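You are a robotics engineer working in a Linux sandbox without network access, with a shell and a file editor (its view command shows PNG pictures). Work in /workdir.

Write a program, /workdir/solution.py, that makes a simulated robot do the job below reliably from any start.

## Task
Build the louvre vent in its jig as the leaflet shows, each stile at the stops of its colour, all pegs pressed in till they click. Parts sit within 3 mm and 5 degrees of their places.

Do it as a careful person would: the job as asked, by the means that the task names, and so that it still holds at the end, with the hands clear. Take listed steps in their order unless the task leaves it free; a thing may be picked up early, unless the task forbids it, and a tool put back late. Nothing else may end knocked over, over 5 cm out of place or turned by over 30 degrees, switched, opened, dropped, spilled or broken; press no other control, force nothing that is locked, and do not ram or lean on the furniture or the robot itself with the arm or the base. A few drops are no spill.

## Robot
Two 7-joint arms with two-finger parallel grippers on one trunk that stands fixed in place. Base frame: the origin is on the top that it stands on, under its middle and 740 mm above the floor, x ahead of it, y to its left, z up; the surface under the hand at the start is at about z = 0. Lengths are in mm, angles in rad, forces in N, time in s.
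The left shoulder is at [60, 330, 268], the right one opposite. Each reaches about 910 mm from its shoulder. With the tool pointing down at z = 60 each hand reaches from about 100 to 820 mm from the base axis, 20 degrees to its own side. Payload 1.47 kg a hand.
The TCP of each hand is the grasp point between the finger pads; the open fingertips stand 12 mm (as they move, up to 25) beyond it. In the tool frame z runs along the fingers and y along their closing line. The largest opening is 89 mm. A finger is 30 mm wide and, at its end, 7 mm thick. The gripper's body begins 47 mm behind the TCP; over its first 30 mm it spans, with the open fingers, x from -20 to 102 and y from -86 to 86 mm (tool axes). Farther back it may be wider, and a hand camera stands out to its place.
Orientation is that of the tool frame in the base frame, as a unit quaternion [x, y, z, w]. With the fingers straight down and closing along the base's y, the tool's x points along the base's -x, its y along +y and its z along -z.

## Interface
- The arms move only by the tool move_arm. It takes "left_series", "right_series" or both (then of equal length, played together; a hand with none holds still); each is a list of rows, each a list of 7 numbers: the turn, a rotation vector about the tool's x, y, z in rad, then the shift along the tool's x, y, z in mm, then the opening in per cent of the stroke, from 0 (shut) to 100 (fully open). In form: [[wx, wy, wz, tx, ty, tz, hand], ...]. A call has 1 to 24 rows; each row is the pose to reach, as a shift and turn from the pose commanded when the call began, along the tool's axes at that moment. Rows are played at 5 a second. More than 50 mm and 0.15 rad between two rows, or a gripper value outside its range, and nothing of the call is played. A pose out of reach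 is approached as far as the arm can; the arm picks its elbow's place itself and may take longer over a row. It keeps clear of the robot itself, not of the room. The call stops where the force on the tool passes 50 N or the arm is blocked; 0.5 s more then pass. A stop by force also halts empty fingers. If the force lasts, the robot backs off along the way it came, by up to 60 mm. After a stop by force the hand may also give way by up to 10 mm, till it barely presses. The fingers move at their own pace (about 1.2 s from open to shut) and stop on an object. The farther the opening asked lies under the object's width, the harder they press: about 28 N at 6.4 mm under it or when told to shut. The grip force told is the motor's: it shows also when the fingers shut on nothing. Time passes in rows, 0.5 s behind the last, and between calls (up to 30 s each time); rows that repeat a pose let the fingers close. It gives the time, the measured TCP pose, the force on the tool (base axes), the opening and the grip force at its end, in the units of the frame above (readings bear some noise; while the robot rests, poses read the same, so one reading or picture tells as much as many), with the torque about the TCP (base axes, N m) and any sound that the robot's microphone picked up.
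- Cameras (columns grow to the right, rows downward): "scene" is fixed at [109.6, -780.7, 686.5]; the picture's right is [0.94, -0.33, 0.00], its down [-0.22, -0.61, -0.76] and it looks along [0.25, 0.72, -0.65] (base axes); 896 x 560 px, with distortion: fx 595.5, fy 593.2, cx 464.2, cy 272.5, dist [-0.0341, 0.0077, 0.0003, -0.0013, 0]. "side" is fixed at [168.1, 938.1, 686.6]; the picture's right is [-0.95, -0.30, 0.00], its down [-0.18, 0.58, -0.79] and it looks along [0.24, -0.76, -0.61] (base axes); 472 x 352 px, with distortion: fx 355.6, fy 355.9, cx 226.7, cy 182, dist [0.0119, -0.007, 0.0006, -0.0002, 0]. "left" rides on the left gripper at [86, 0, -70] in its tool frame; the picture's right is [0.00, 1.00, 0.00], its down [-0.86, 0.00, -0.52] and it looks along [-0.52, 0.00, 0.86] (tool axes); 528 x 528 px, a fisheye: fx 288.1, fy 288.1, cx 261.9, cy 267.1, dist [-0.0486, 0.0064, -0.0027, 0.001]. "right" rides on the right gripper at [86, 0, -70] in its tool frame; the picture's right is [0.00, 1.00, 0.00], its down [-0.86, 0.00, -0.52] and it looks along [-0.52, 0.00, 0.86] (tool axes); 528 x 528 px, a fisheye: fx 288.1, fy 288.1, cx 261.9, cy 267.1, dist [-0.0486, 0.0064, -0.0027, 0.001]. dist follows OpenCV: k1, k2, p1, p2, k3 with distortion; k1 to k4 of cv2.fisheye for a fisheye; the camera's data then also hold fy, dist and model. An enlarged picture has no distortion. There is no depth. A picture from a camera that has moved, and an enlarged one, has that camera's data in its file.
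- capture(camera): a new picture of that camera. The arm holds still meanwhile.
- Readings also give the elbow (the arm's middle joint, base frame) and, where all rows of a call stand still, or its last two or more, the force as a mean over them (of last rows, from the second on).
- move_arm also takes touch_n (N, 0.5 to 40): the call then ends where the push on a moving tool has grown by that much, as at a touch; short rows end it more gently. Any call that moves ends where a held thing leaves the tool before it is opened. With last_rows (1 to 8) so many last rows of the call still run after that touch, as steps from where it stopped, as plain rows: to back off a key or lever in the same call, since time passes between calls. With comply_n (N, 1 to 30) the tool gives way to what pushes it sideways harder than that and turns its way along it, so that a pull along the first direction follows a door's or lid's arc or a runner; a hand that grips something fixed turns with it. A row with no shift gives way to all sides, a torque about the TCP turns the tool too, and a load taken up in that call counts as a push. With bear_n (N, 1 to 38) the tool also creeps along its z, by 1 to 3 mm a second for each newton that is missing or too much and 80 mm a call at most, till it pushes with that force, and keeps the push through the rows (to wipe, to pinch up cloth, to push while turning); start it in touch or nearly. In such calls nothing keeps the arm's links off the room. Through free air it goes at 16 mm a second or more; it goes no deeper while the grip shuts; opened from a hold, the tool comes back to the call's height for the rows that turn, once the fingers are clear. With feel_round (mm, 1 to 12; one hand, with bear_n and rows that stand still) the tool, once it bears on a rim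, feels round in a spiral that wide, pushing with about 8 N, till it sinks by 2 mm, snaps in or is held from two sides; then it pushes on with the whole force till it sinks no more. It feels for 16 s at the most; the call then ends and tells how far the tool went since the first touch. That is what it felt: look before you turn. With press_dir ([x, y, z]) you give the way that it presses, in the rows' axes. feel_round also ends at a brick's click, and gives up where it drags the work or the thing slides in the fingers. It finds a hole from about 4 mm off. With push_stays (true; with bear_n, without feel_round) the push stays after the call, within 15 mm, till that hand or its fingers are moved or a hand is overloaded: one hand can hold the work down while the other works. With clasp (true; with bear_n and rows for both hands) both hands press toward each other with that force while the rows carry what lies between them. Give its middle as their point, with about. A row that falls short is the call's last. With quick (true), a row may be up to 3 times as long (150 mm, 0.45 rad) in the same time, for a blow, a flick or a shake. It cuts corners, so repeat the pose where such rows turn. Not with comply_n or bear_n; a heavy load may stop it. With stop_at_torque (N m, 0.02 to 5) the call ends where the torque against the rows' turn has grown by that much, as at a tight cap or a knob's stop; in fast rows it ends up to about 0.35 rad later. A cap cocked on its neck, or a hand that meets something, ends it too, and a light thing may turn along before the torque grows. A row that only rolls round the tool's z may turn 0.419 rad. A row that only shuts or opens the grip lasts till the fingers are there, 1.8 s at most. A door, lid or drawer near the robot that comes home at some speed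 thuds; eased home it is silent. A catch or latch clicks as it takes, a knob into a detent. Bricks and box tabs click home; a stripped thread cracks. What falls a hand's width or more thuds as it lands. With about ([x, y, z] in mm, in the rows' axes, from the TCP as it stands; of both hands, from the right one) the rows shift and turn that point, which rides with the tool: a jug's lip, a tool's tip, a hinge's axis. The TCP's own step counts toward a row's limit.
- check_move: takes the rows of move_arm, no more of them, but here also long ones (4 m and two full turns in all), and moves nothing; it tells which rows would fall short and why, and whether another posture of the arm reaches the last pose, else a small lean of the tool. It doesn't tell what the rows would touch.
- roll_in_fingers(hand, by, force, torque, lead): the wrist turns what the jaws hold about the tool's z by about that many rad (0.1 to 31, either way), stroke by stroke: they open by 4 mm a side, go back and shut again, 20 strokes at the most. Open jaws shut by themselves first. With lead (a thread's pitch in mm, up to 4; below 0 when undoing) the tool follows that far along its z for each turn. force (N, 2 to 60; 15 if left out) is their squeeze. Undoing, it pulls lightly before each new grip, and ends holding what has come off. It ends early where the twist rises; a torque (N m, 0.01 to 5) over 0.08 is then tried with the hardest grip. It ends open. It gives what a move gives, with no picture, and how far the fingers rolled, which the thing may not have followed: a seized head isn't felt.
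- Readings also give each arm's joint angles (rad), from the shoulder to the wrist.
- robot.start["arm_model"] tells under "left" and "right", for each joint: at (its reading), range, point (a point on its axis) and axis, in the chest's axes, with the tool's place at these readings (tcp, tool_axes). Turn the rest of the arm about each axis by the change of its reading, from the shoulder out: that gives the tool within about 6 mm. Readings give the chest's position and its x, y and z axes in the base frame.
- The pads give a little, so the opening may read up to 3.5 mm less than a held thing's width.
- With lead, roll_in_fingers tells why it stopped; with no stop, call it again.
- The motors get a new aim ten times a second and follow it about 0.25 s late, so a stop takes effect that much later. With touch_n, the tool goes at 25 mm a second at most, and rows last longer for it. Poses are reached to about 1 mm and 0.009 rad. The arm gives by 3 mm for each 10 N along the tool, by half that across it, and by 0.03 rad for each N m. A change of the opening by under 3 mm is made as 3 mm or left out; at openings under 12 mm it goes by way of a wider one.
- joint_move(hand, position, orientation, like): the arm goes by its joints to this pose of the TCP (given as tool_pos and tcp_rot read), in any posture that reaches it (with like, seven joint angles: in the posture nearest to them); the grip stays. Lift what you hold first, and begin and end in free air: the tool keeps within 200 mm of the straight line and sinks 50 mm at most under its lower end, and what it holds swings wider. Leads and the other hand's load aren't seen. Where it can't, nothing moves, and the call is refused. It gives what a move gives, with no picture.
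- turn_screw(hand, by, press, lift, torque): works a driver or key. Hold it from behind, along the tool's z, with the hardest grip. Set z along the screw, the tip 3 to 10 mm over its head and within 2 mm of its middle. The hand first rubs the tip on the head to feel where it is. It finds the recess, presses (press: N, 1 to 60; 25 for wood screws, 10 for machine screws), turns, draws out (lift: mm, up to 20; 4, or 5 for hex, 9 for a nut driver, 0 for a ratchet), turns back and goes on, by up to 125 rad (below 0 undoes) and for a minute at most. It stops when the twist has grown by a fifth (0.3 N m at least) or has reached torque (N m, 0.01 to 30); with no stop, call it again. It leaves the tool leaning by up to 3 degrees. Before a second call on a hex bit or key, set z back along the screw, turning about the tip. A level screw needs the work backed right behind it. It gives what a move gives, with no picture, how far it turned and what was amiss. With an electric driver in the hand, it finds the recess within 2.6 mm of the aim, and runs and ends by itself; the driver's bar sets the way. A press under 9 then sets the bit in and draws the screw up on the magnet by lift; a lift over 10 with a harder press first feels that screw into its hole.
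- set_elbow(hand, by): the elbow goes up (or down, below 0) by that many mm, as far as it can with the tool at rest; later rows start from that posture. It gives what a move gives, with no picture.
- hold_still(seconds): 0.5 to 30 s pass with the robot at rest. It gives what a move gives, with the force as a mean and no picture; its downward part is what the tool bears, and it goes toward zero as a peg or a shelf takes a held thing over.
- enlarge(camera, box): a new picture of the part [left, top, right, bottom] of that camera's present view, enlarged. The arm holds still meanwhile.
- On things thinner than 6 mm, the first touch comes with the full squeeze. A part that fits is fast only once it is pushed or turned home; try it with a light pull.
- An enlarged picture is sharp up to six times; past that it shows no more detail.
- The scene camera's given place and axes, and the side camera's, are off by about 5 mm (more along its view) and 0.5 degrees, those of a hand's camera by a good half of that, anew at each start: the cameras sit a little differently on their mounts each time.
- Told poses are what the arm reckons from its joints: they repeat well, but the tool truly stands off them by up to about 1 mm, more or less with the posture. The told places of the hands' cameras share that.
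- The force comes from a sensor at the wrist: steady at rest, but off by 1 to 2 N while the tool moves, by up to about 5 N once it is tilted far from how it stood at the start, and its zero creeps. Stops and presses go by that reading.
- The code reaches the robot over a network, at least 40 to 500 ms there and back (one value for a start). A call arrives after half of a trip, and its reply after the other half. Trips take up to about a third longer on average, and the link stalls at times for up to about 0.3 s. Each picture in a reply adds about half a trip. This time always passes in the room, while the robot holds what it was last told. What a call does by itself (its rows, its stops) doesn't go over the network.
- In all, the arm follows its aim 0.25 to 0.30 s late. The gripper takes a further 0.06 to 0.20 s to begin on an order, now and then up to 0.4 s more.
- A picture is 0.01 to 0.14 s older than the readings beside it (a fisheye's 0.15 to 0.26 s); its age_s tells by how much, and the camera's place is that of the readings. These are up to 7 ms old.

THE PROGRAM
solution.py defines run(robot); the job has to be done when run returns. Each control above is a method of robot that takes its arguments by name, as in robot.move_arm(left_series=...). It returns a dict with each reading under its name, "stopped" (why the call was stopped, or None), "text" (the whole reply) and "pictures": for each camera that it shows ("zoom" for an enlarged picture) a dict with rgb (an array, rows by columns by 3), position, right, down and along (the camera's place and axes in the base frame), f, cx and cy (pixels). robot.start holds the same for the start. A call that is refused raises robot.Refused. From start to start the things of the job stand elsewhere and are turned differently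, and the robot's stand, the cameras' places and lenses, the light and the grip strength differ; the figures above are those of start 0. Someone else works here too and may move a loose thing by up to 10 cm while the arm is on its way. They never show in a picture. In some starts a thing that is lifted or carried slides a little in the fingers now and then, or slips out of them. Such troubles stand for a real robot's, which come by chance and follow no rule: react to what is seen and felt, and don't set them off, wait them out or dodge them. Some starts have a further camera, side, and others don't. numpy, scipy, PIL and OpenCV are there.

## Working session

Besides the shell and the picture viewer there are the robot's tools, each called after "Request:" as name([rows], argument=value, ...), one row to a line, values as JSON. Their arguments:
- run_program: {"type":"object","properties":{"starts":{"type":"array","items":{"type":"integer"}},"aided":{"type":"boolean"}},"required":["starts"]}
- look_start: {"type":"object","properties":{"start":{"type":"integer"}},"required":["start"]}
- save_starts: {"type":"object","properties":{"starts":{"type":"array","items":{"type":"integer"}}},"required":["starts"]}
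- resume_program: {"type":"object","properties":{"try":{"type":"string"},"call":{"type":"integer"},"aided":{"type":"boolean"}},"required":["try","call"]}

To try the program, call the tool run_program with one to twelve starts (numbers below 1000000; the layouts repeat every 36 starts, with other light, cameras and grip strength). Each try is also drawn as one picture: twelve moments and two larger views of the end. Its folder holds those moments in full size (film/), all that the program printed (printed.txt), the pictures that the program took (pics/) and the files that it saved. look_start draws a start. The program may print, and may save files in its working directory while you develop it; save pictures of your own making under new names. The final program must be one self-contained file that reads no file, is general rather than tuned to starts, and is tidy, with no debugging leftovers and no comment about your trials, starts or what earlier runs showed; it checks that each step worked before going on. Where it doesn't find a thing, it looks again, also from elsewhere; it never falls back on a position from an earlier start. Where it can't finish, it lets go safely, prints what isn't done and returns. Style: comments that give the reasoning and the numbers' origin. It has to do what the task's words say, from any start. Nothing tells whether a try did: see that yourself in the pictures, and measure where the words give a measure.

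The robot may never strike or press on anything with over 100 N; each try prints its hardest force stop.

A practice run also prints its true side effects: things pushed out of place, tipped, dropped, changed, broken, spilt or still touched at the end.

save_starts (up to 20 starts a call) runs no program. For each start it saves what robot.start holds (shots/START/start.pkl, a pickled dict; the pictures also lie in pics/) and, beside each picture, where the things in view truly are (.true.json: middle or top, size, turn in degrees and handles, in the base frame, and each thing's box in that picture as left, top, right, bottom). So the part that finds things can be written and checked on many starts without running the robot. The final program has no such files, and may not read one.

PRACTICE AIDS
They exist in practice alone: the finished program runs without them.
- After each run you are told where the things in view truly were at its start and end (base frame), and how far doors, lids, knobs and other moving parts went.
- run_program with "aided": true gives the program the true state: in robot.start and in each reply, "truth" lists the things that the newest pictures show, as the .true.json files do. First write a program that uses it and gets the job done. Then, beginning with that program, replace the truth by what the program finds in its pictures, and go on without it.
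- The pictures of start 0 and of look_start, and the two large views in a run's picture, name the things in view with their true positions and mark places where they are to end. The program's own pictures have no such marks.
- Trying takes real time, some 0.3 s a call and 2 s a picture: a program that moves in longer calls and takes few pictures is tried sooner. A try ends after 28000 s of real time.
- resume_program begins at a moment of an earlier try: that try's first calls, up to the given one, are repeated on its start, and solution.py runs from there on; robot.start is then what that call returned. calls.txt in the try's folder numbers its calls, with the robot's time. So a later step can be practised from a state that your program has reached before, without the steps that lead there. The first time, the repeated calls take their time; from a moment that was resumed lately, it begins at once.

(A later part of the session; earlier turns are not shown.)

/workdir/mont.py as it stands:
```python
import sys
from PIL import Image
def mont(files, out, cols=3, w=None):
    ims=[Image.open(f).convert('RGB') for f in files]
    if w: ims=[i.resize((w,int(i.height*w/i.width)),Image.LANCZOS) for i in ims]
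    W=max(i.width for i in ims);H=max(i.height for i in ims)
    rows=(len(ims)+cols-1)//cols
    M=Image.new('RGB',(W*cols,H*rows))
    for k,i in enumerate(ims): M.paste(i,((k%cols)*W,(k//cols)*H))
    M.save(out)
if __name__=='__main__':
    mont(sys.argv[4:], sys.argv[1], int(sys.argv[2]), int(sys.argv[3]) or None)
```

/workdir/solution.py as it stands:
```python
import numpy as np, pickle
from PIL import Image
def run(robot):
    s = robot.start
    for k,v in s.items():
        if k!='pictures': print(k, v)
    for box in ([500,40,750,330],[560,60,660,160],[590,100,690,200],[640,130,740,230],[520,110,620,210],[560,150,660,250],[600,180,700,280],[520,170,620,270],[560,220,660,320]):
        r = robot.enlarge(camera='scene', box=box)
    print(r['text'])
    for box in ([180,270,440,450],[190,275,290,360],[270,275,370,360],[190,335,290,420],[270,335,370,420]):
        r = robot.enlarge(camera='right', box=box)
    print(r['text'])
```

View /workdir/pics/m1.png

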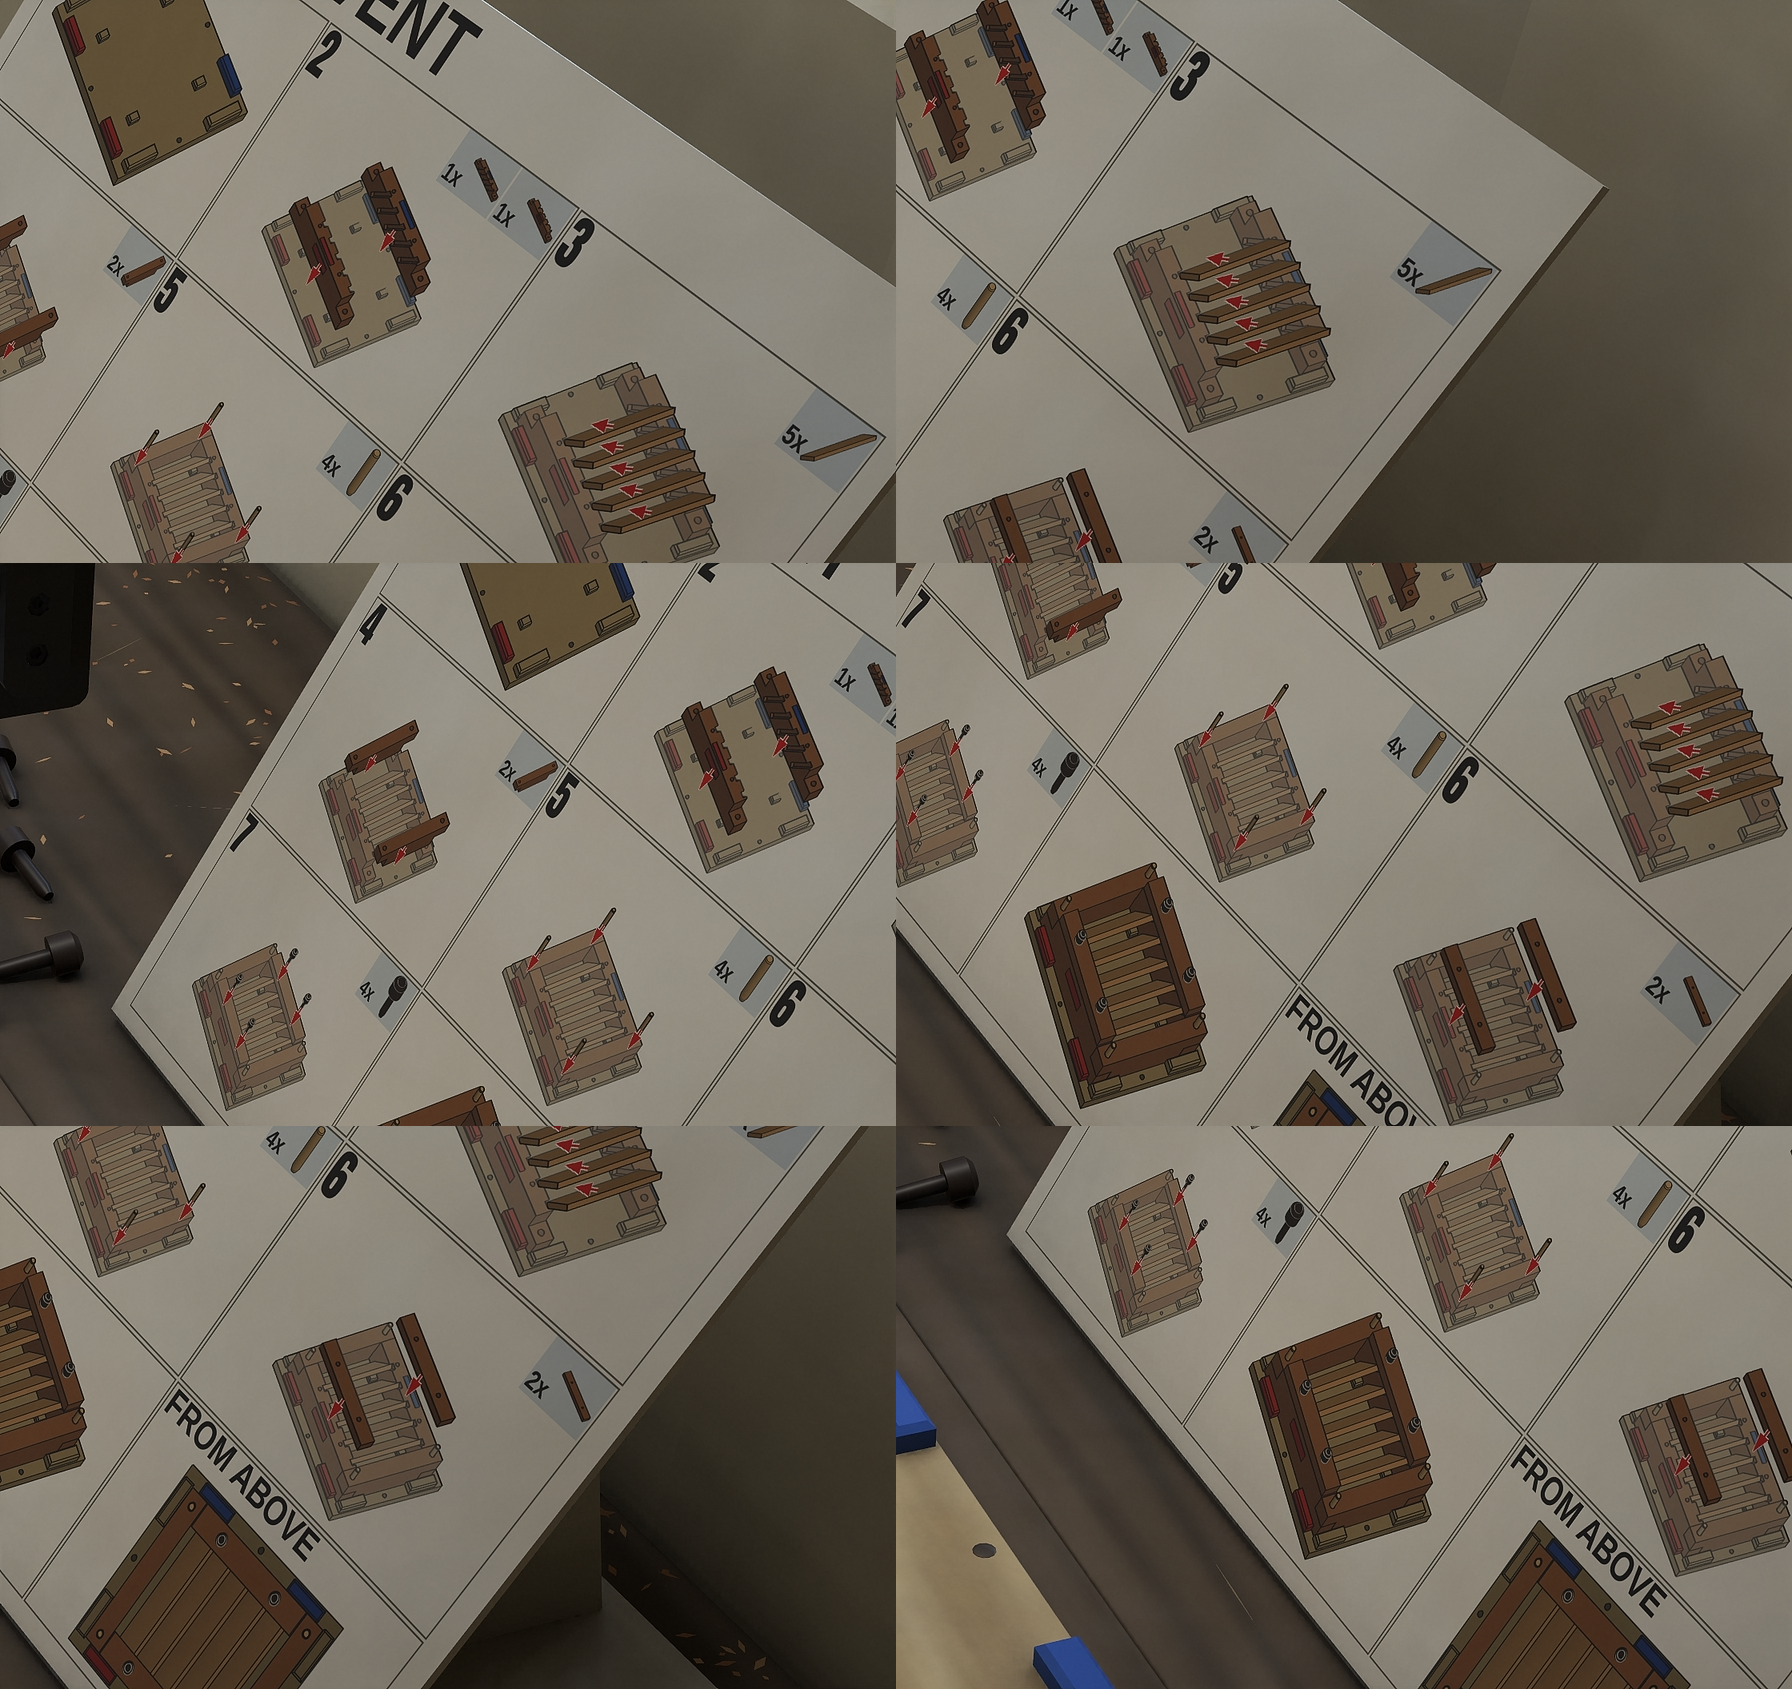

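View /workdir/pics/m2.png

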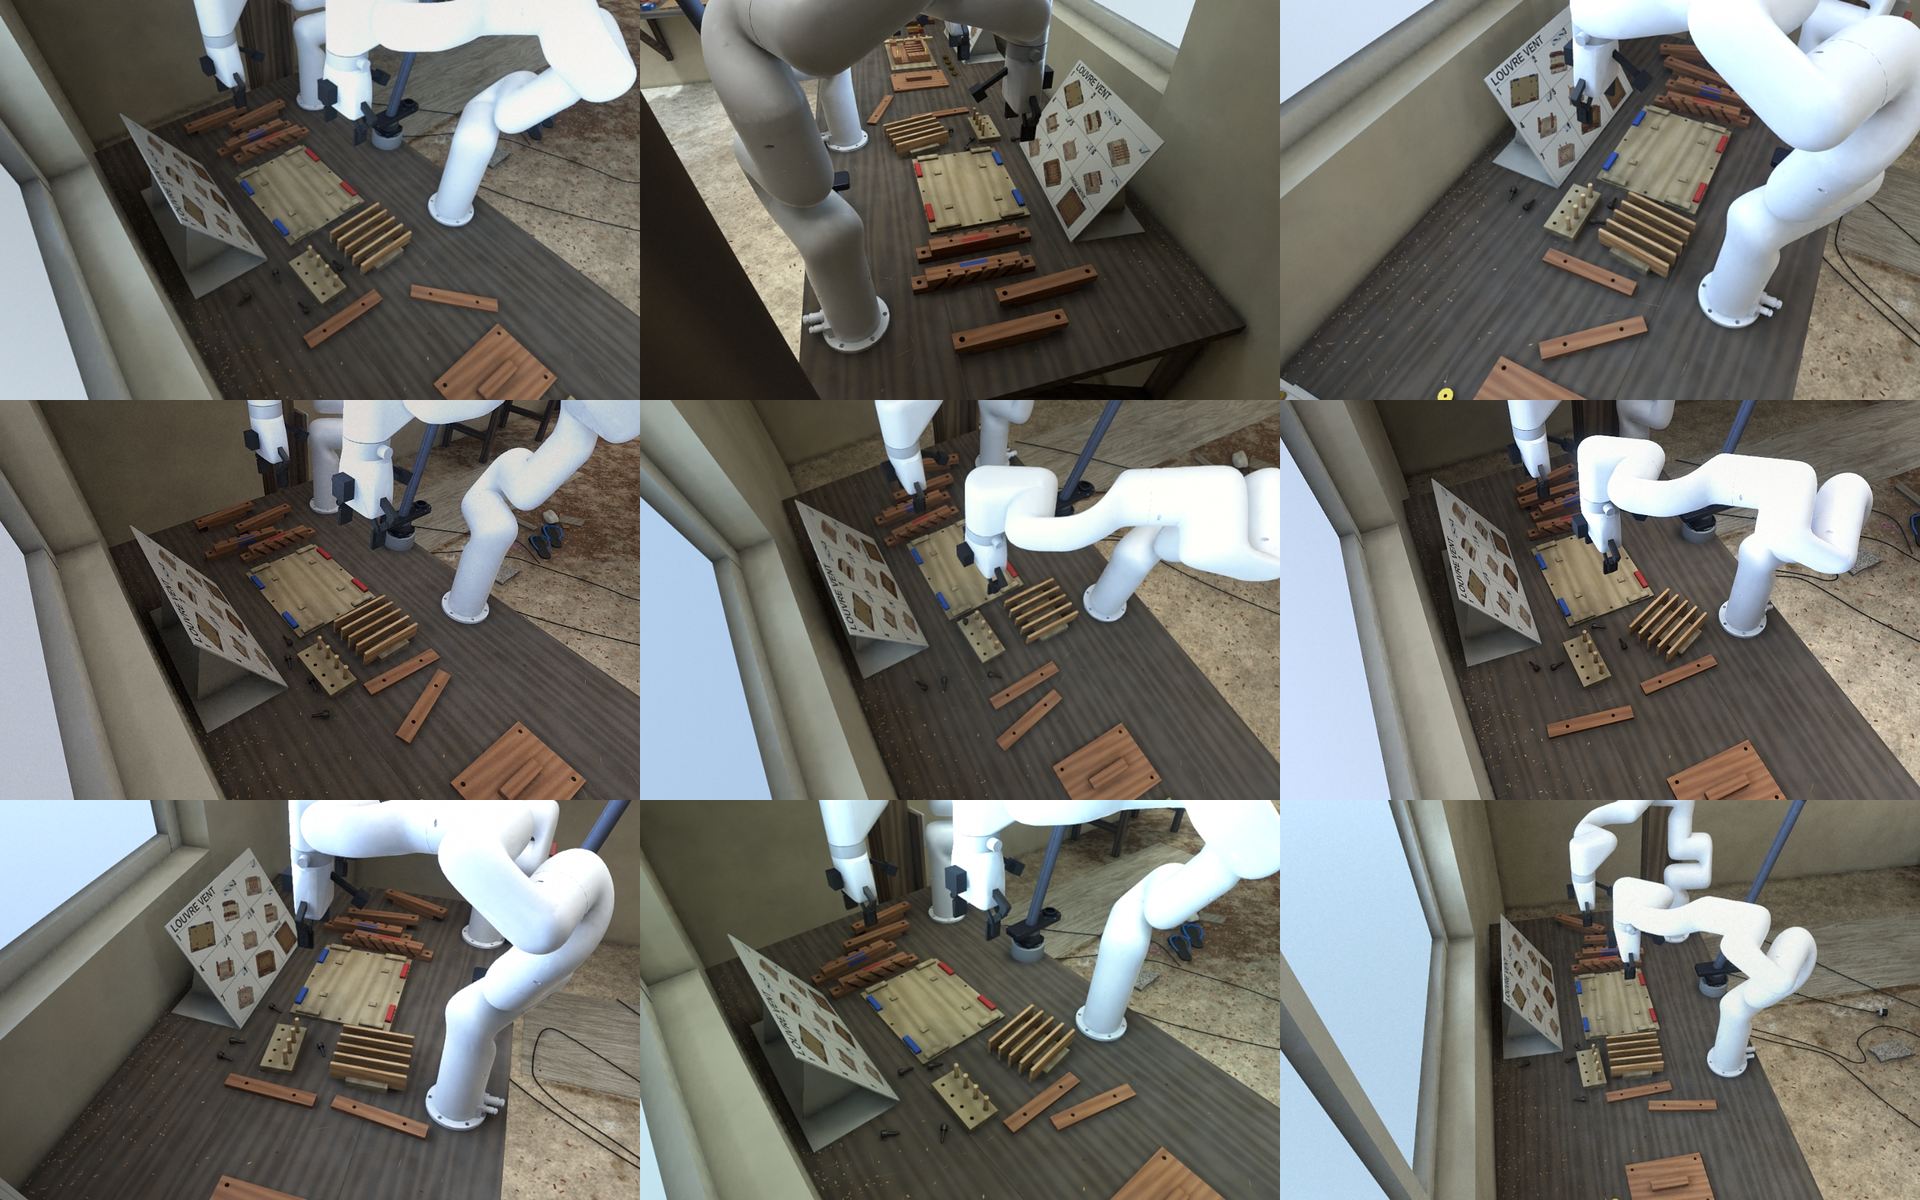

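```bash
cd /workdir; cat > stats.py <<'EOF'
import json,glob,pickle,numpy as np
for s in range(20):
    d=pickle.load(open(f'shots/{s}/start.pkl','rb'))
    T={}
    for f in glob.glob(f'shots/{s}/pics/*.true.json'):
        for t in json.load(open(f))['things']:
            T[(t['name'],tuple(t['centre']))]=t
    print('---',s,list(d['pictures']),d['left_tool_pos'],d['right_tool_pos'],d['chest position'])
    by={}
    for (n,c),t in T.items(): by.setdefault(n,[]).append(f"({c[0]:.0f},{c[1]:.0f},{c[2]:.0f}|{t['yaw']:.0f}"+(f"/{t['tilt']}" if t['tilt'] not in (0,90,79) else '')+")")
    print('  '+'; '.join(n.split()[0][:4]+n.split()[-1][:2]+' '+''.join(v if 'slat' not in n and 'corner' not in n else [v[0],v[-1]]) for n,v in sorted(by.items())))
    if s==1: print({n:t['size'] for (n,c),t in T.items()})
EOF
python3 stats.py
```

```text
--- 0 ['scene', 'right', 'left', 'side'] [428.8, 262.1, 341.7] [378.5, -100.5, 345.4] [0.0, -0.1, 268.0]
  bluest (339,-241,20|4); buttpe (597,386,6|-50)(421,280,6|124); cornpe (472,331,35|-90)(472,263,35|-90); covebe (335,402,6|-4)(335,534,6|-151); lappra (411,-323,20|90)(366,-413,20|77); louvsl (242,328,30|93)(279,214,30|93); red-st (383,-179,20|-3)
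--- 1 ['scene', 'right', 'left', 'side'] [342.7, 189.3, 340.4] [428.3, -174.9, 258.4] [-0.1, 0.0, 267.9]
  bluest (347,-257,20|-1); buttpe (661,226,6|-37)(562,325,6|-41); cornpe (472,331,35|-90)(472,263,35|-90); covebe (503,403,6|-2)(271,523,6|-49); lappra (286,-345,20|94)(408,-412,20|-93); louvsl (320,340,30|76)(320,220,30|76); red-st (319,-197,20|-4)
{'red-marked stile': [264.0, 32.0, 40.0], 'lapped rail': [30.0, 214.0, 40.0], 'cover bead': [200.0, 32.0, 12.0], 'blue-marked stile': [264.0, 32.0, 40.0], 'louvre slat': [44.0, 164.0, 8.0], 'corner peg': [10.0, 10.0, 54.0], 'button peg': [16.0, 16.0, 38.0]}
--- 2 ['scene', 'right', 'left', 'side'] [400.6, 231.9, 299.2] [450.6, -105.3, 257.2] [-0.1, 0.2, 268.0]
  bluest (308,-280,20|-1); buttpe (384,290,6|-149)(575,204,6|-28); cornpe (472,331,35|-90)(472,263,35|-90); covebe (373,414,6|4)(180,499,6|-113); lappra (438,-358,20|-88)(334,-436,20|-90); louvsl (255,330,30|88)(282,213,30|88); red-st (330,-199,20|1)
--- 3 ['scene', 'right', 'left', 'side'] [424.3, 184.6, 257.6] [427.3, -177.5, 282.6] [0.0, 0.0, 267.9]
  bluest (288,-258,20|0); buttpe (596,294,6|56)(543,301,6|-48); cornpe (422,331,35|-90)(422,263,35|-90); covebe (338,400,6|-179)(266,521,6|-139); lappra (350,-323,20|-99)(396,-431,20|110); louvsl (272,333,30|69)(257,213,30|69); red-st (291,-184,20|5)
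--- 4 ['scene', 'right', 'left', 'side'] [387.0, 253.0, 341.6] [373.6, -117.1, 297.9] [0.1, -0.2, 268.1]
  bluest (422,-267,20|-7); buttpe (565,368,6|15)(537,296,8|170); cornpe (472,331,35|-90)(472,263,35|-90); covebe (348,389,6|-5)(368,480,6|18); lappra (313,-346,20|-84)(413,-445,20|93); louvsl (329,323,30|75)(327,203,30|75); red-st (336,-202,20|0)
--- 5 ['scene', 'right', 'left', 'side'] [412.9, 208.7, 268.6] [453.6, -92.4, 254.5] [0.0, -0.1, 267.9]
  bluest (408,-262,20|-1); buttpe (585,323,6|61)(639,297,6|-19); cornpe (417,304,35|-88)(420,236,35|-88); covebe (401,426,6|2)(437,506,6|-169); lappra (343,-316,20|-91)(275,-418,20|74); louvsl (253,329,30|75)(253,209,30|75); red-st (413,-178,20|4)
--- 6 ['scene', 'right', 'left', 'side'] [413.2, 208.8, 304.9] [450.9, -105.8, 276.9] [0.1, -0.1, 268.1]
  bluest (310,-267,20|3); buttpe (386,269,6|-139)(614,236,6|-26); cornpe (472,331,35|-90)(472,263,35|-90); covebe (298,410,6|0)(545,433,6|170); lappra (355,-321,20|-90)(344,-392,20|-79); louvsl (236,333,30|100)(285,224,30|100); red-st (345,-180,20|-6)
--- 7 ['scene', 'right', 'left', 'side'] [396.4, 239.9, 319.5] [438.7, -147.5, 269.5] [0.1, 0.0, 268.1]
  bluest (393,-236,20|-1); buttpe (577,350,6|130)(572,295,6|152); cornpe (435,338,35|-85)(441,270,35|-85); covebe (443,410,6|0)(206,409,6|174); lappra (363,-305,20|-85)(284,-416,20|69); louvsl (251,330,30|79)(257,210,30|79); red-st (321,-176,20|-4)
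--- 8 ['scene', 'right', 'left', 'side'] [349.1, 178.0, 343.9] [441.3, -139.7, 245.6] [0.1, 0.2, 268.1]
  bluest (436,-265,20|2); buttpe (554,333,6|-1)(637,267,6|106); cornpe (457,348,35|-91)(456,280,35|-91); covebe (345,405,6|0)(271,481,6|166); lappra (329,-324,20|-93)(265,-408,20|-85); louvsl (252,340,30|84)(269,221,30|84); red-st (419,-178,20|-1)
--- 9 ['scene', 'right', 'left', 'side'] [356.8, 161.1, 319.0] [432.2, -163.9, 268.6] [-0.1, -0.1, 268.1]
  bluest (341,-238,20|-4); buttpe (542,389,6|31)(697,229,6|59); cornpe (472,336,35|-89)(473,268,35|-89); covebe (361,396,6|2)(245,468,6|-10); lappra (318,-307,20|-97)(428,-425,20|-127); louvsl (353,327,30|73)(347,207,30|73); red-st (361,-179,20|0)
--- 10 ['scene', 'right', 'left', 'side'] [415.0, 203.8, 296.9] [375.0, -111.8, 348.7] [-0.1, 0.0, 268.0]
  bluest (377,-270,20|9); buttpe (639,330,6|-77)(632,255,6|-34); cornpe (461,336,35|-104)(444,270,35|-104); covebe (359,413,6|-5)(435,549,6|155); lappra (447,-453,20|-100)(391,-356,20|-91); louvsl (296,329,30|78)(301,209,30|78); red-st (390,-201,20|0)
--- 11 ['scene', 'right', 'left', 'side'] [390.2, -32.0, 309.6] [425.4, -462.2, 293.7] [-0.1, 0.1, 267.9]
  bluest (312,-603,20|1); buttpe (442,-72,6|103)(450,12,6|54); cornpe (539,-55,35|-88)(542,-123,35|-88); covebe (330,84,6|-10)(285,210,6|-2); lappra (255,-675,20|-84)(396,-754,20|102); louvsl (169,-11,30|92)(203,-126,30|92); red-st (275,-539,20|-4)
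--- 12 ['scene', 'right', 'left', 'side'] [402.0, 229.7, 262.4] [386.7, -62.8, 318.1] [0.0, -0.0, 267.9]
  bluest (375,-256,20|0); buttpe (574,394,6|35)(629,204,6|-53); cornpe (483,339,35|-90)(482,271,35|-90); covebe (314,531,6|-163)(267,399,6|177); lappra (327,-318,20|94)(287,-403,20|-99); louvsl (349,331,30|71)(340,212,30|71); red-st (332,-187,20|-8)
--- 13 ['scene', 'right', 'left', 'side'] [413.9, 206.3, 248.2] [440.8, -139.7, 290.5] [-0.1, 0.1, 268.0]
  bluest (358,-245,20|-4); buttpe (496,394,6|-46)(615,244,6|-38); cornpe (472,331,35|-90)(472,263,35|-90); covebe (301,404,6|0)(385,520,6|37); lappra (404,-323,20|-96)(258,-428,20|75); louvsl (346,328,30|77)(348,208,30|77); red-st (289,-180,20|-3)
--- 14 ['scene', 'right', 'left', 'side'] [490.5, 402.4, 282.6] [383.9, -77.3, 341.5] [-0.0, 0.1, 268.1]
  bluest (330,-246,20|1); buttpe (607,354,6|-150)(423,343,6|-54); cornpe (472,381,35|-90)(472,313,35|-90); covebe (366,461,6|6)(415,540,6|174); lappra (264,-422,20|83)(311,-343,20|-90); louvsl (294,386,30|83)(309,267,30|83); red-st (245,-136,20|172)
--- 15 ['scene', 'right', 'left', 'side'] [411.1, 213.9, 290.1] [447.2, -120.5, 288.2] [0.0, 0.1, 267.9]
  bluest (309,-250,20|-10); buttpe (403,333,6|137)(600,263,6|4); cornpe (472,331,35|-90)(472,263,35|-90); covebe (327,397,6|2)(219,510,6|6); lappra (392,-337,20|-92)(416,-444,20|-121); louvsl (277,336,30|84)(295,217,30|84); red-st (303,-174,20|2)
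--- 16 ['scene', 'right', 'left', 'side'] [430.4, 285.8, 260.8] [455.3, -86.1, 279.7] [-0.1, -0.0, 268.0]
  bluest (275,-191,20|-5); buttpe (614,380,6|27)(403,461,6|-34); cornpe (470,358,35|-89)(471,290,35|-89); covebe (224,466,6|0)(252,564,6|9); lappra (269,-262,20|85)(504,-360,20|122); louvsl (284,388,30|64)(259,271,30|64); red-st (340,-127,20|1)
--- 17 ['scene', 'right', 'left', 'side'] [373.6, 272.8, 317.5] [446.5, -121.5, 281.0] [-0.1, 0.0, 267.8]
  bluest (331,-254,20|1); buttpe (393,297,6|23)(596,341,6|159); cornpe (472,331,35|-90)(472,263,35|-90); covebe (373,411,6|172)(351,545,6|-2); lappra (346,-314,20|-86)(284,-418,20|-104); louvsl (254,327,30|79)(260,207,30|79); red-st (268,-191,20|-2)
--- 18 ['scene', 'right', 'left', 'side'] [431.3, 168.0, 267.3] [423.9, -184.6, 298.1] [0.1, 0.0, 267.9]
  bluest (380,-263,20|179); buttpe (626,273,6|34)(496,364,6|61); cornpe (402,306,35|-88)(404,238,35|-88); covebe (389,430,6|7)(339,529,6|-5); lappra (435,-327,20|-97)(320,-436,20|118); louvsl (271,340,30|69)(258,221,30|69); red-st (378,-190,20|-3)
--- 19 ['scene', 'right', 'left', 'side'] [462.9, -14.1, 273.2] [367.1, -437.2, 320.7] [-0.0, -0.0, 268.2]
  bluest (331,-600,20|-8); buttpe (374,-73,6|-127)(485,-60,27|-73); cornpe (440,-38,35|-73)(460,-103,35|-73); covebe (445,192,6|5)(326,90,6|-15); lappra (305,-671,20|-90)(295,-718,20|90); louvsl (151,-12,30|98)(196,-123,30|98); red-st (321,-526,20|2)
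```

```bash
cd /workdir; python3 mont.py pics/m2.png 3 640 shots/{10,11,12,13,14,16,17,18,19}/pics/000_scene.png; python3 mont.py pics/m3.png 4 480 shots/{11,19,4,14}/pics/000_{right,left}.png
```

```text
(no output)
```

View /workdir/pics/m2.png

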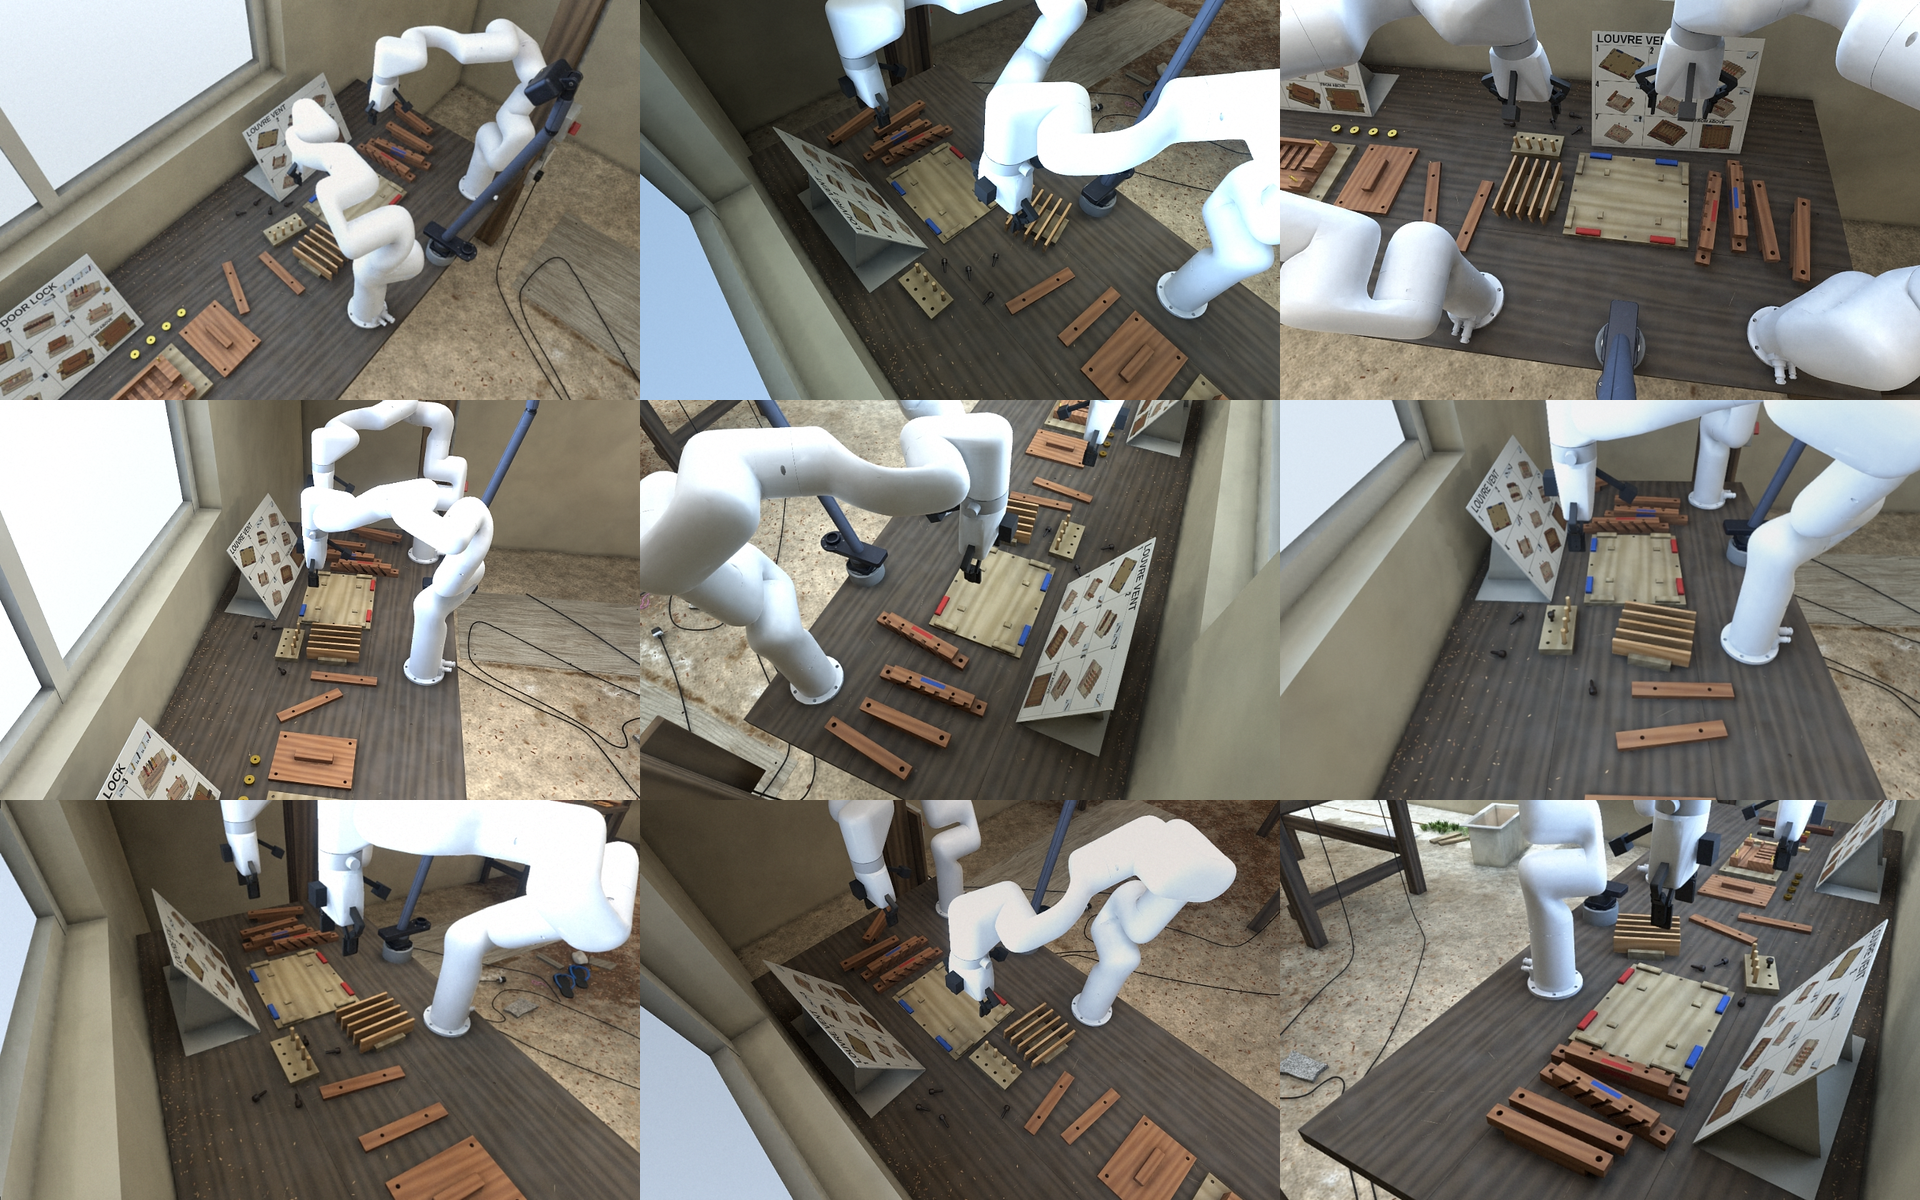

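View /workdir/pics/m3.png

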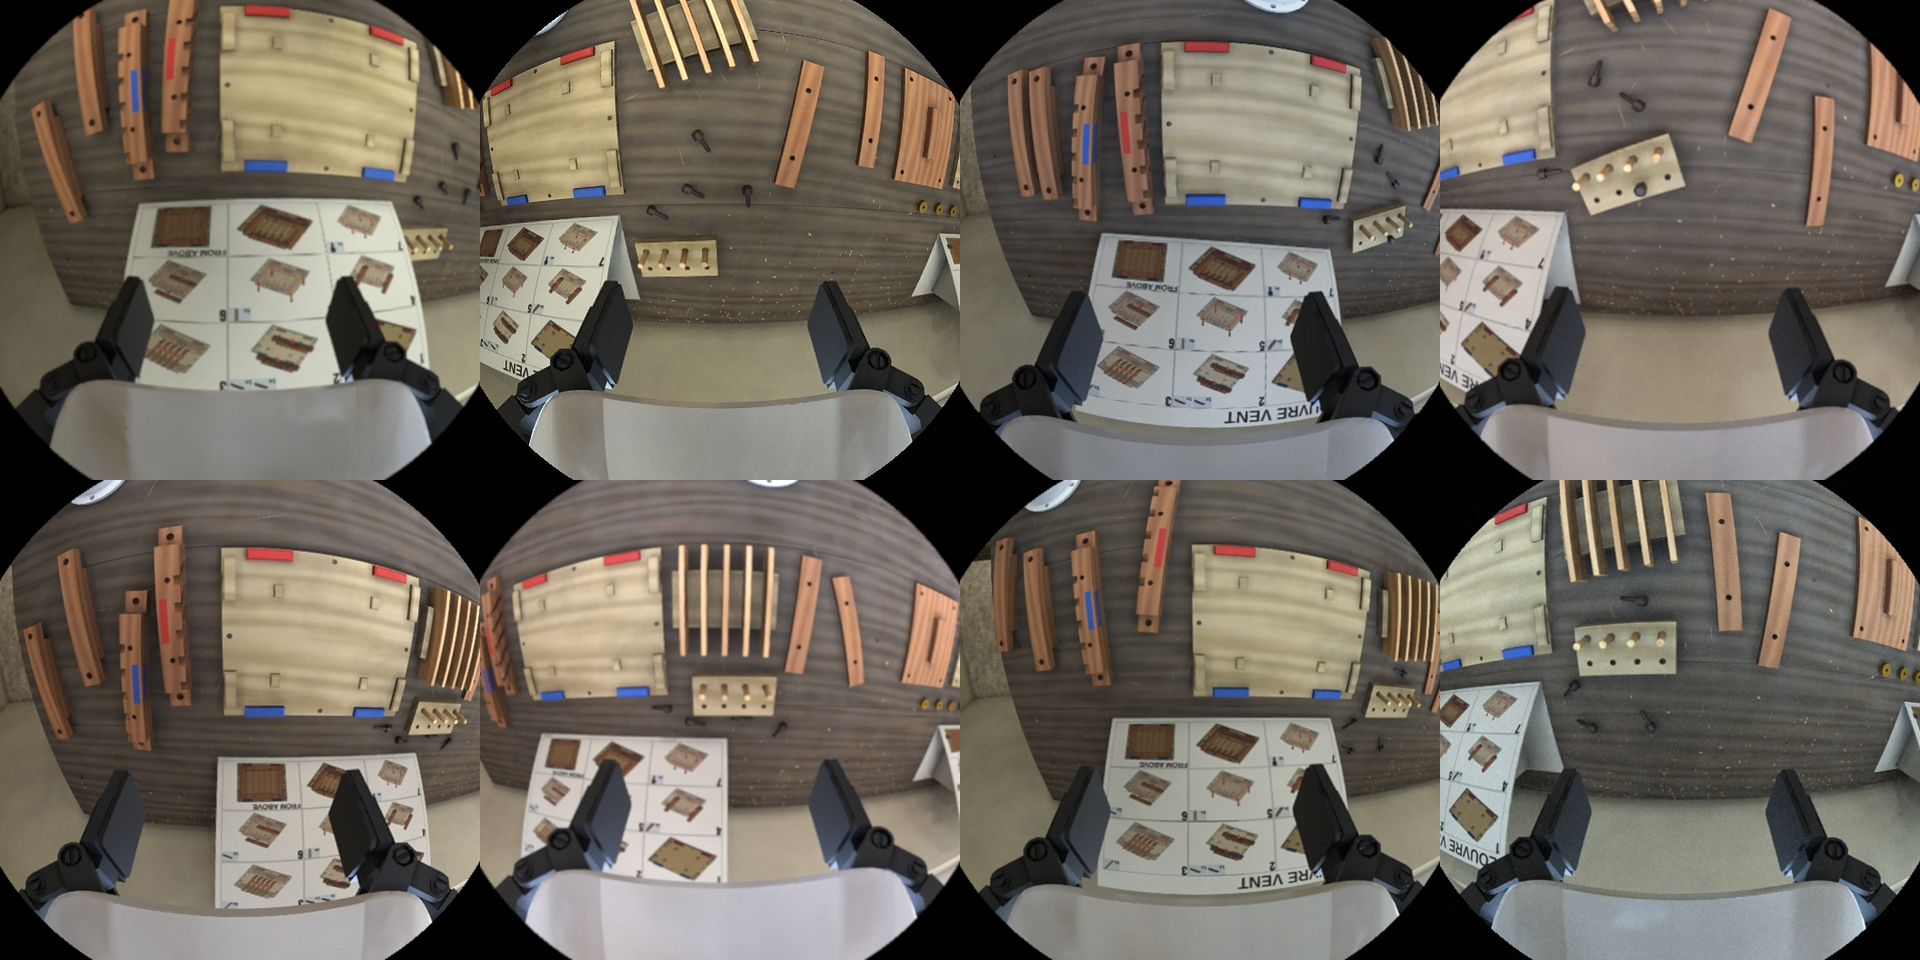

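```bash
mkdir -p /workdir/dev; cd /workdir; cat > dev/x1.py <<'EOF'
import numpy as np, pickle, time
from scipy.spatial.transform import Rotation as Rot
DOWN=np.array([[-1,0,0],[0,1,0],[0,0,-1.]])
def rz(a): return Rot.from_rotvec([0,0,a]).as_matrix()
def ry(a): return Rot.from_rotvec([0,a,0]).as_matrix()
def rx(a): return Rot.from_rotvec([a,0,0]).as_matrix()
class A:
    def __init__(s,robot): s.r=robot; s.last=robot.start; s.g={'left':100,'right':100}; s.log=[]
    def pose(s,h): return Rot.from_quat(s.last[h+'_tcp_rot']).as_matrix(), np.array(s.last[h+'_tool_pos'])
    def go(s,h,R,p,g=None,step=40,**kw):
        R0,p0=s.pose(h); p=np.array(p,float)
        if g is not None: s.g[h]=g
        w=Rot.from_matrix(R0.T@R).as_rotvec(); t=R0.T@(p-p0)
        n=int(max(1,np.ceil(np.linalg.norm(w)/0.13),np.ceil(np.linalg.norm(t)/step)))
        rows=[[*(w*k/n),*(t*k/n),s.g[h]] for k in range(1,n+1)]
        t0=time.time()
        s.last=s.r.move_arm(**{h+'_series':[[float(x) for x in r] for r in rows]},**kw)
        R1,p1=s.pose(h)
        print('go',h,n,'err',np.round(p1-p,2),np.round(Rot.from_matrix(R1@R.T).as_rotvec(),4),s.last['stopped'],list(s.last.get('pictures',{})),s.last['clock'],round(time.time()-t0,2),s.last[h+'_joint angles'])
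        return s.last
    def zoom(s,h,box):
        t0=time.time(); r=s.r.enlarge(camera=h,box=box); print('zoom',round(time.time()-t0,2)); return r
def run(robot):
    a=A(robot)
    r=a.go('right',DOWN,[340+86,10,200]); print(r['text'])
    a.go('right',DOWN,[340+86,10,200])
    t0=time.time(); r=robot.capture(camera='right'); print(time.time()-t0, r['text'], r.keys())
    # camera straight down
    T=ry(np.radians(31))@DOWN
    def cam(h,c,R): 
        a.go(h,R,np.array(c)-R@[86,0,-70])
    cam('right',[340,20,300],T)
    a.zoom('right',[104,104,424,424])
    for x,y in ((260,-80),(420,-80),(420,110),(260,110)):
        cam('right',[x,y,200],T)
        a.zoom('right',[164,164,364,364])
    for x,y in ((310,-210),(410,-210),(340,-370),(440,-370)):
        cam('right',[x,y,230],T)
        a.zoom('right',[144,144,384,384])
    for x,y in ((260,270),(470,280),(335,402),(335,534),(560,300)):
        cam('left',[x,y,230],T)
        a.zoom('left',[124,124,404,404])
EOF
cp dev/x1.py solution.py
```

```text
(no output)
```

Request:
run_program(starts=[0])

```text
start 0: the program ran to its end; ended at 35 s after 31 calls; force stops 0; side effects: none; picture: runs/003_start0/film.png
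truly, at the start (base frame, mm): red-marked stile middle [383.0, -179.0, 20.0], turned -3.0 degrees; lapped rail middle [411.0, -323.0, 20.0], turned 90.0 degrees; cover bead middle [335.0, 402.0, 6.0], turned -4.0 degrees; blue-marked stile middle [339.0, -241.0, 20.0], turned 4.0 degrees; lapped rail middle [366.0, -413.0, 20.0], turned 77.0 degrees; cover bead middle [335.0, 534.0, 6.0], turned -151.0 degrees; louvre slat middle [242.0, 328.0, 30.0], turned 93.0 degrees; louvre slat middle [251.0, 300.0, 30.0], turned 93.0 degrees; louvre slat middle [261.0, 271.0, 30.0], turned 93.0 degrees; louvre slat middle [270.0, 242.0, 30.0], turned 93.0 degrees; louvre slat middle [279.0, 214.0, 30.0], turned 93.0 degrees; corner peg middle [472.0, 331.0, 35.0], turned -90.0 degrees; button peg middle [597.0, 386.0, 6.0], turned -50.0 degrees; corner peg middle [472.0, 297.0, 35.0], turned -90.0 degrees; button peg middle [421.0, 280.0, 6.0], turned 124.0 degrees; corner peg middle [472.0, 263.0, 35.0], turned -90.0 degrees
truly, at the end (base frame, mm): red-marked stile middle [383.0, -179.0, 20.0], turned -3.0 degrees; lapped rail middle [411.0, -323.0, 20.0], turned 90.0 degrees; cover bead middle [335.0, 402.0, 6.0], turned -4.0 degrees; blue-marked stile middle [339.0, -241.0, 20.0], turned 4.0 degrees; lapped rail middle [366.0, -413.0, 20.0], turned 77.0 degrees; cover bead middle [335.0, 534.0, 6.0], turned -151.0 degrees; louvre slat middle [242.0, 328.0, 30.0], turned 93.0 degrees; louvre slat middle [251.0, 300.0, 30.0], turned 93.0 degrees; louvre slat middle [261.0, 271.0, 30.0], turned 93.0 degrees; louvre slat middle [270.0, 242.0, 30.0], turned 93.0 degrees; louvre slat middle [279.0, 214.0, 30.0], turned 93.0 degrees; corner peg middle [472.0, 331.0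, 35.0], turned -90.0 degrees; button peg middle [597.0, 386.0, 6.0], turned -50.0 degrees; corner peg middle [472.0, 297.0, 35.0], turned -90.0 degrees; button peg middle [421.0, 280.0, 6.0], turned 124.0 degrees; corner peg middle [472.0, 263.0, 35.0], turned -90.0 degrees
.0, 0.5, 0.2]
right_torque: [-0.08, -0.01, -0.01]
right_finger_gap: 88.8
right_gripper_force: 0.1
right_joint angles: [0.909, 0.129, -0.168, 1.969, 0.024, 1.045, -2.41]
right_elbow: [121.9, -265.0, 552.1]
right joints allow a turn about the tool's z of: [5.411, -0.524]
chest position: [0.0, -0.1, 268.0]
chest axes: [[1.0, 0.0, 0.0], [0.0, 1.0, 0.0], [0.0, 0.0, 1.0]]
go right 1 err [-0.8  0.3  0.7] [0. 0. 0.] None [] 2.5 0.61 [0.911, 0.124, -0.168, 1.976, 0.024, 1.044, -2.41]
0.830312967300415 taken dict_keys(['stopped', 'text', 'taken', 'pictures'])
go right 5 err [ 0.14 -0.4  -0.01] [ 0.0049 -0.007   0.0028] None [] 4.5 1.17 [0.775, 0.37, -0.127, 1.662, 0.36, 1.559, -2.587]
zoom 0.74
go right 5 err [-0.16 -0.7   0.39] [-0.0041  0.0018 -0.0072] None [] 6.3 1.08 [0.75, 0.14, -0.134, 2.286, 0.346, 1.197, -2.724]
zoom 0.88
go right 5 err [-0.56  1.   -1.41] [0.0025 0.0037 0.0014] None [] 8.3 1.49 [0.635, 0.56, -0.225, 1.677, 0.332, 1.44, -2.861]
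zoom 0.62
go right 5 err [-0.06  0.1   1.29] [ 0.0011 -0.0007  0.0039] None [] 11.0 1.85 [0.744, 0.956, -0.091, 0.993, 0.401, 1.637, -2.534]
zoom 0.68
go right 4 err [ 0.04  0.1  -0.21] [0.0005 0.0018 0.0019] None [] 13.5 1.8 [0.946, 0.517, -0.061, 1.747, 0.463, 1.278, -2.482]
zoom 0.99
go right 9 err [-1.36 -0.3  -0.01] [0.0005 0.0018 0.0019] None [] 16.2 1.99 [0.606, 0.047, -0.319, 2.295, 0.164, 1.33, -2.944]
zoom 0.8
go right 3 err [ 0.14 -0.6   1.29] [-0.0055 -0.007  -0.0047] None [] 18.7 1.79 [0.602, 0.356, -0.412, 1.904, 0.23, 1.449, -3.051]
zoom 1.18
go right 5 err [-0.06  0.7  -0.21] [-0.0005 -0.0007 -0.0019] None [] 20.6 1.39 [-1.189, 0.211, 1.133, 2.231, -0.201, 1.375, -3.056]
zoom 0.76
go right 3 err [ 0.84 -0.1  -0.51] [0.0025 0.0057 0.0014] None [] 22.1 1.05 [-0.857, 0.604, 0.942, 1.792, -0.407, 1.566, -2.889]
zoom 0.7
go left 7 err [-0.06 -0.1  -0.51] [ 0.0025 -0.0026  0.0014] None [] 24.4 1.59 [1.199, -0.283, -1.012, 2.512, -0.106, 1.314, -2.815]
zoom 1.05
go left 6 err [ 0.34 -0.4  -0.01] [-0.0044  0.0018 -0.0009] None [] 27.0 1.71 [0.059, 0.492, 0.031, 1.667, 0.037, 1.524, -3.063]
zoom 0.69
go left 5 err [ 0.04 -0.1  -0.01] [ 0.0052 -0.0089 -0.0035] None [] 28.9 1.27 [-1.391, 0.26, 1.272, 2.239, -0.291, 1.384, -3.068]
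zoom 0.71
go left 4 err [0.04 0.   0.39] [-0.0023  0.012   0.0069] None [] 31.4 1.53 [-1.587, 0.651, 1.321, 2.032, -0.686, 1.611, -3.056]
zoom 1.32
go left 9 err [-1.36  0.5   0.19] [ 0.0011 -0.0026  0.0039] None [] 35.0 2.5 [-0.471, 1.079, 1.037, 1.075, -0.663, 1.895, -2.717]
zoom 0.77
```

```bash
cd /workdir; head -c 1500 runs/003_start0/printed.txt; ls runs/003_start0/pics/*.png; P=runs/003_start0/pics; python3 mont.py pics/m1.png 3 0 $(ls $P/*.png | sed -n 5,10p); python3 mont.py pics/m2.png 3 0 $(ls $P/*.png | sed -n 11,19p)
```

```text
go right 5 err [ 0.4  0.2 -0.3] [-0.002  0.002  0.   ] None [] 1.6 1.23 [0.909, 0.129, -0.168, 1.969, 0.024, 1.045, -2.41]
clock: 1.6
left_tool_pos: [428.8, 262.1, 341.7]
left_tcp_rot: [0.0, 1.0, 0.001, -0.001]
left_force: [0.0, 0.1, -0.1]
left_torque: [-0.01, -0.01, 0.0]
left_finger_gap: 88.8
left_gripper_force: 0.0
left_joint angles: [1.117, -0.501, -0.716, 2.051, -0.323, 1.489, -2.648]
left_elbow: [44.8, 440.1, 544.0]
right_tool_pos: [426.4, 10.2, 199.7]
right_tcp_rot: [0.0, 1.0, -0.001, -0.001]
right_force: [0.0, 0.5, 0.2]
right_torque: [-0.08, -0.01, -0.01]
right_finger_gap: 88.8
right_gripper_force: 0.1
right_joint angles: [0.909, 0.129, -0.168, 1.969, 0.024, 1.045, -2.41]
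right_elbow: [121.9, -265.0, 552.1]
right joints allow a turn about the tool's z of: [5.411, -0.524]
chest position: [0.0, -0.1, 268.0]
chest axes: [[1.0, 0.0, 0.0], [0.0, 1.0, 0.0], [0.0, 0.0, 1.0]]
go right 1 err [-0.8  0.3  0.7] [0. 0. 0.] None [] 2.5 0.61 [0.911, 0.124, -0.168, 1.976, 0.024, 1.044, -2.41]
0.830312967300415 taken dict_keys(['stopped', 'text', 'taken', 'pictures'])
go right 5 err [ 0.14 -0.4  -0.01] [ 0.0049 -0.007   0.0028] None [] 4.5 1.17 [0.775, 0.37, -0.127, 1.662, 0.36, 1.559, -2.587]
zoom 0.74
go right 5 err [-0.16 -0.7   0.39] [-0.0041  0.0018 -0.0072] None [] 6.3 1.08 [0.75, 0.14, -0.134, 2.286, 0.346, 1.197, -2.724]
zoom 0.88
go right 5 err [-0.56  1.   -1.41] [0.0025 0.0037 0.0014] None [] 8.3 1.49 [0.635, 0.56, -0.225, 1.677, 0.332, 1.44, -2.861]
zoom 0.62
go right 5 errruns/003_start0/pics/000_left.png
runs/003_start0/pics/000_right.png
runs/003_start0/pics/000_scene.png
runs/003_start0/pics/000_side.png
runs/003_start0/pics/003_right.png
runs/003_start0/pics/005_zoom.png
runs/003_start0/pics/008_zoom.png
runs/003_start0/pics/010_zoom.png
runs/003_start0/pics/012_zoom.png
runs/003_start0/pics/015_zoom.png
runs/003_start0/pics/017_zoom.png
runs/003_start0/pics/020_zoom.png
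runs/003_start0/pics/022_zoom.png
runs/003_start0/pics/024_zoom.png
runs/003_start0/pics/027_zoom.png
runs/003_start0/pics/029_zoom.png
runs/003_start0/pics/031_zoom.png
runs/003_start0/pics/034_zoom.png
runs/003_start0/pics/036_zoom.png
```

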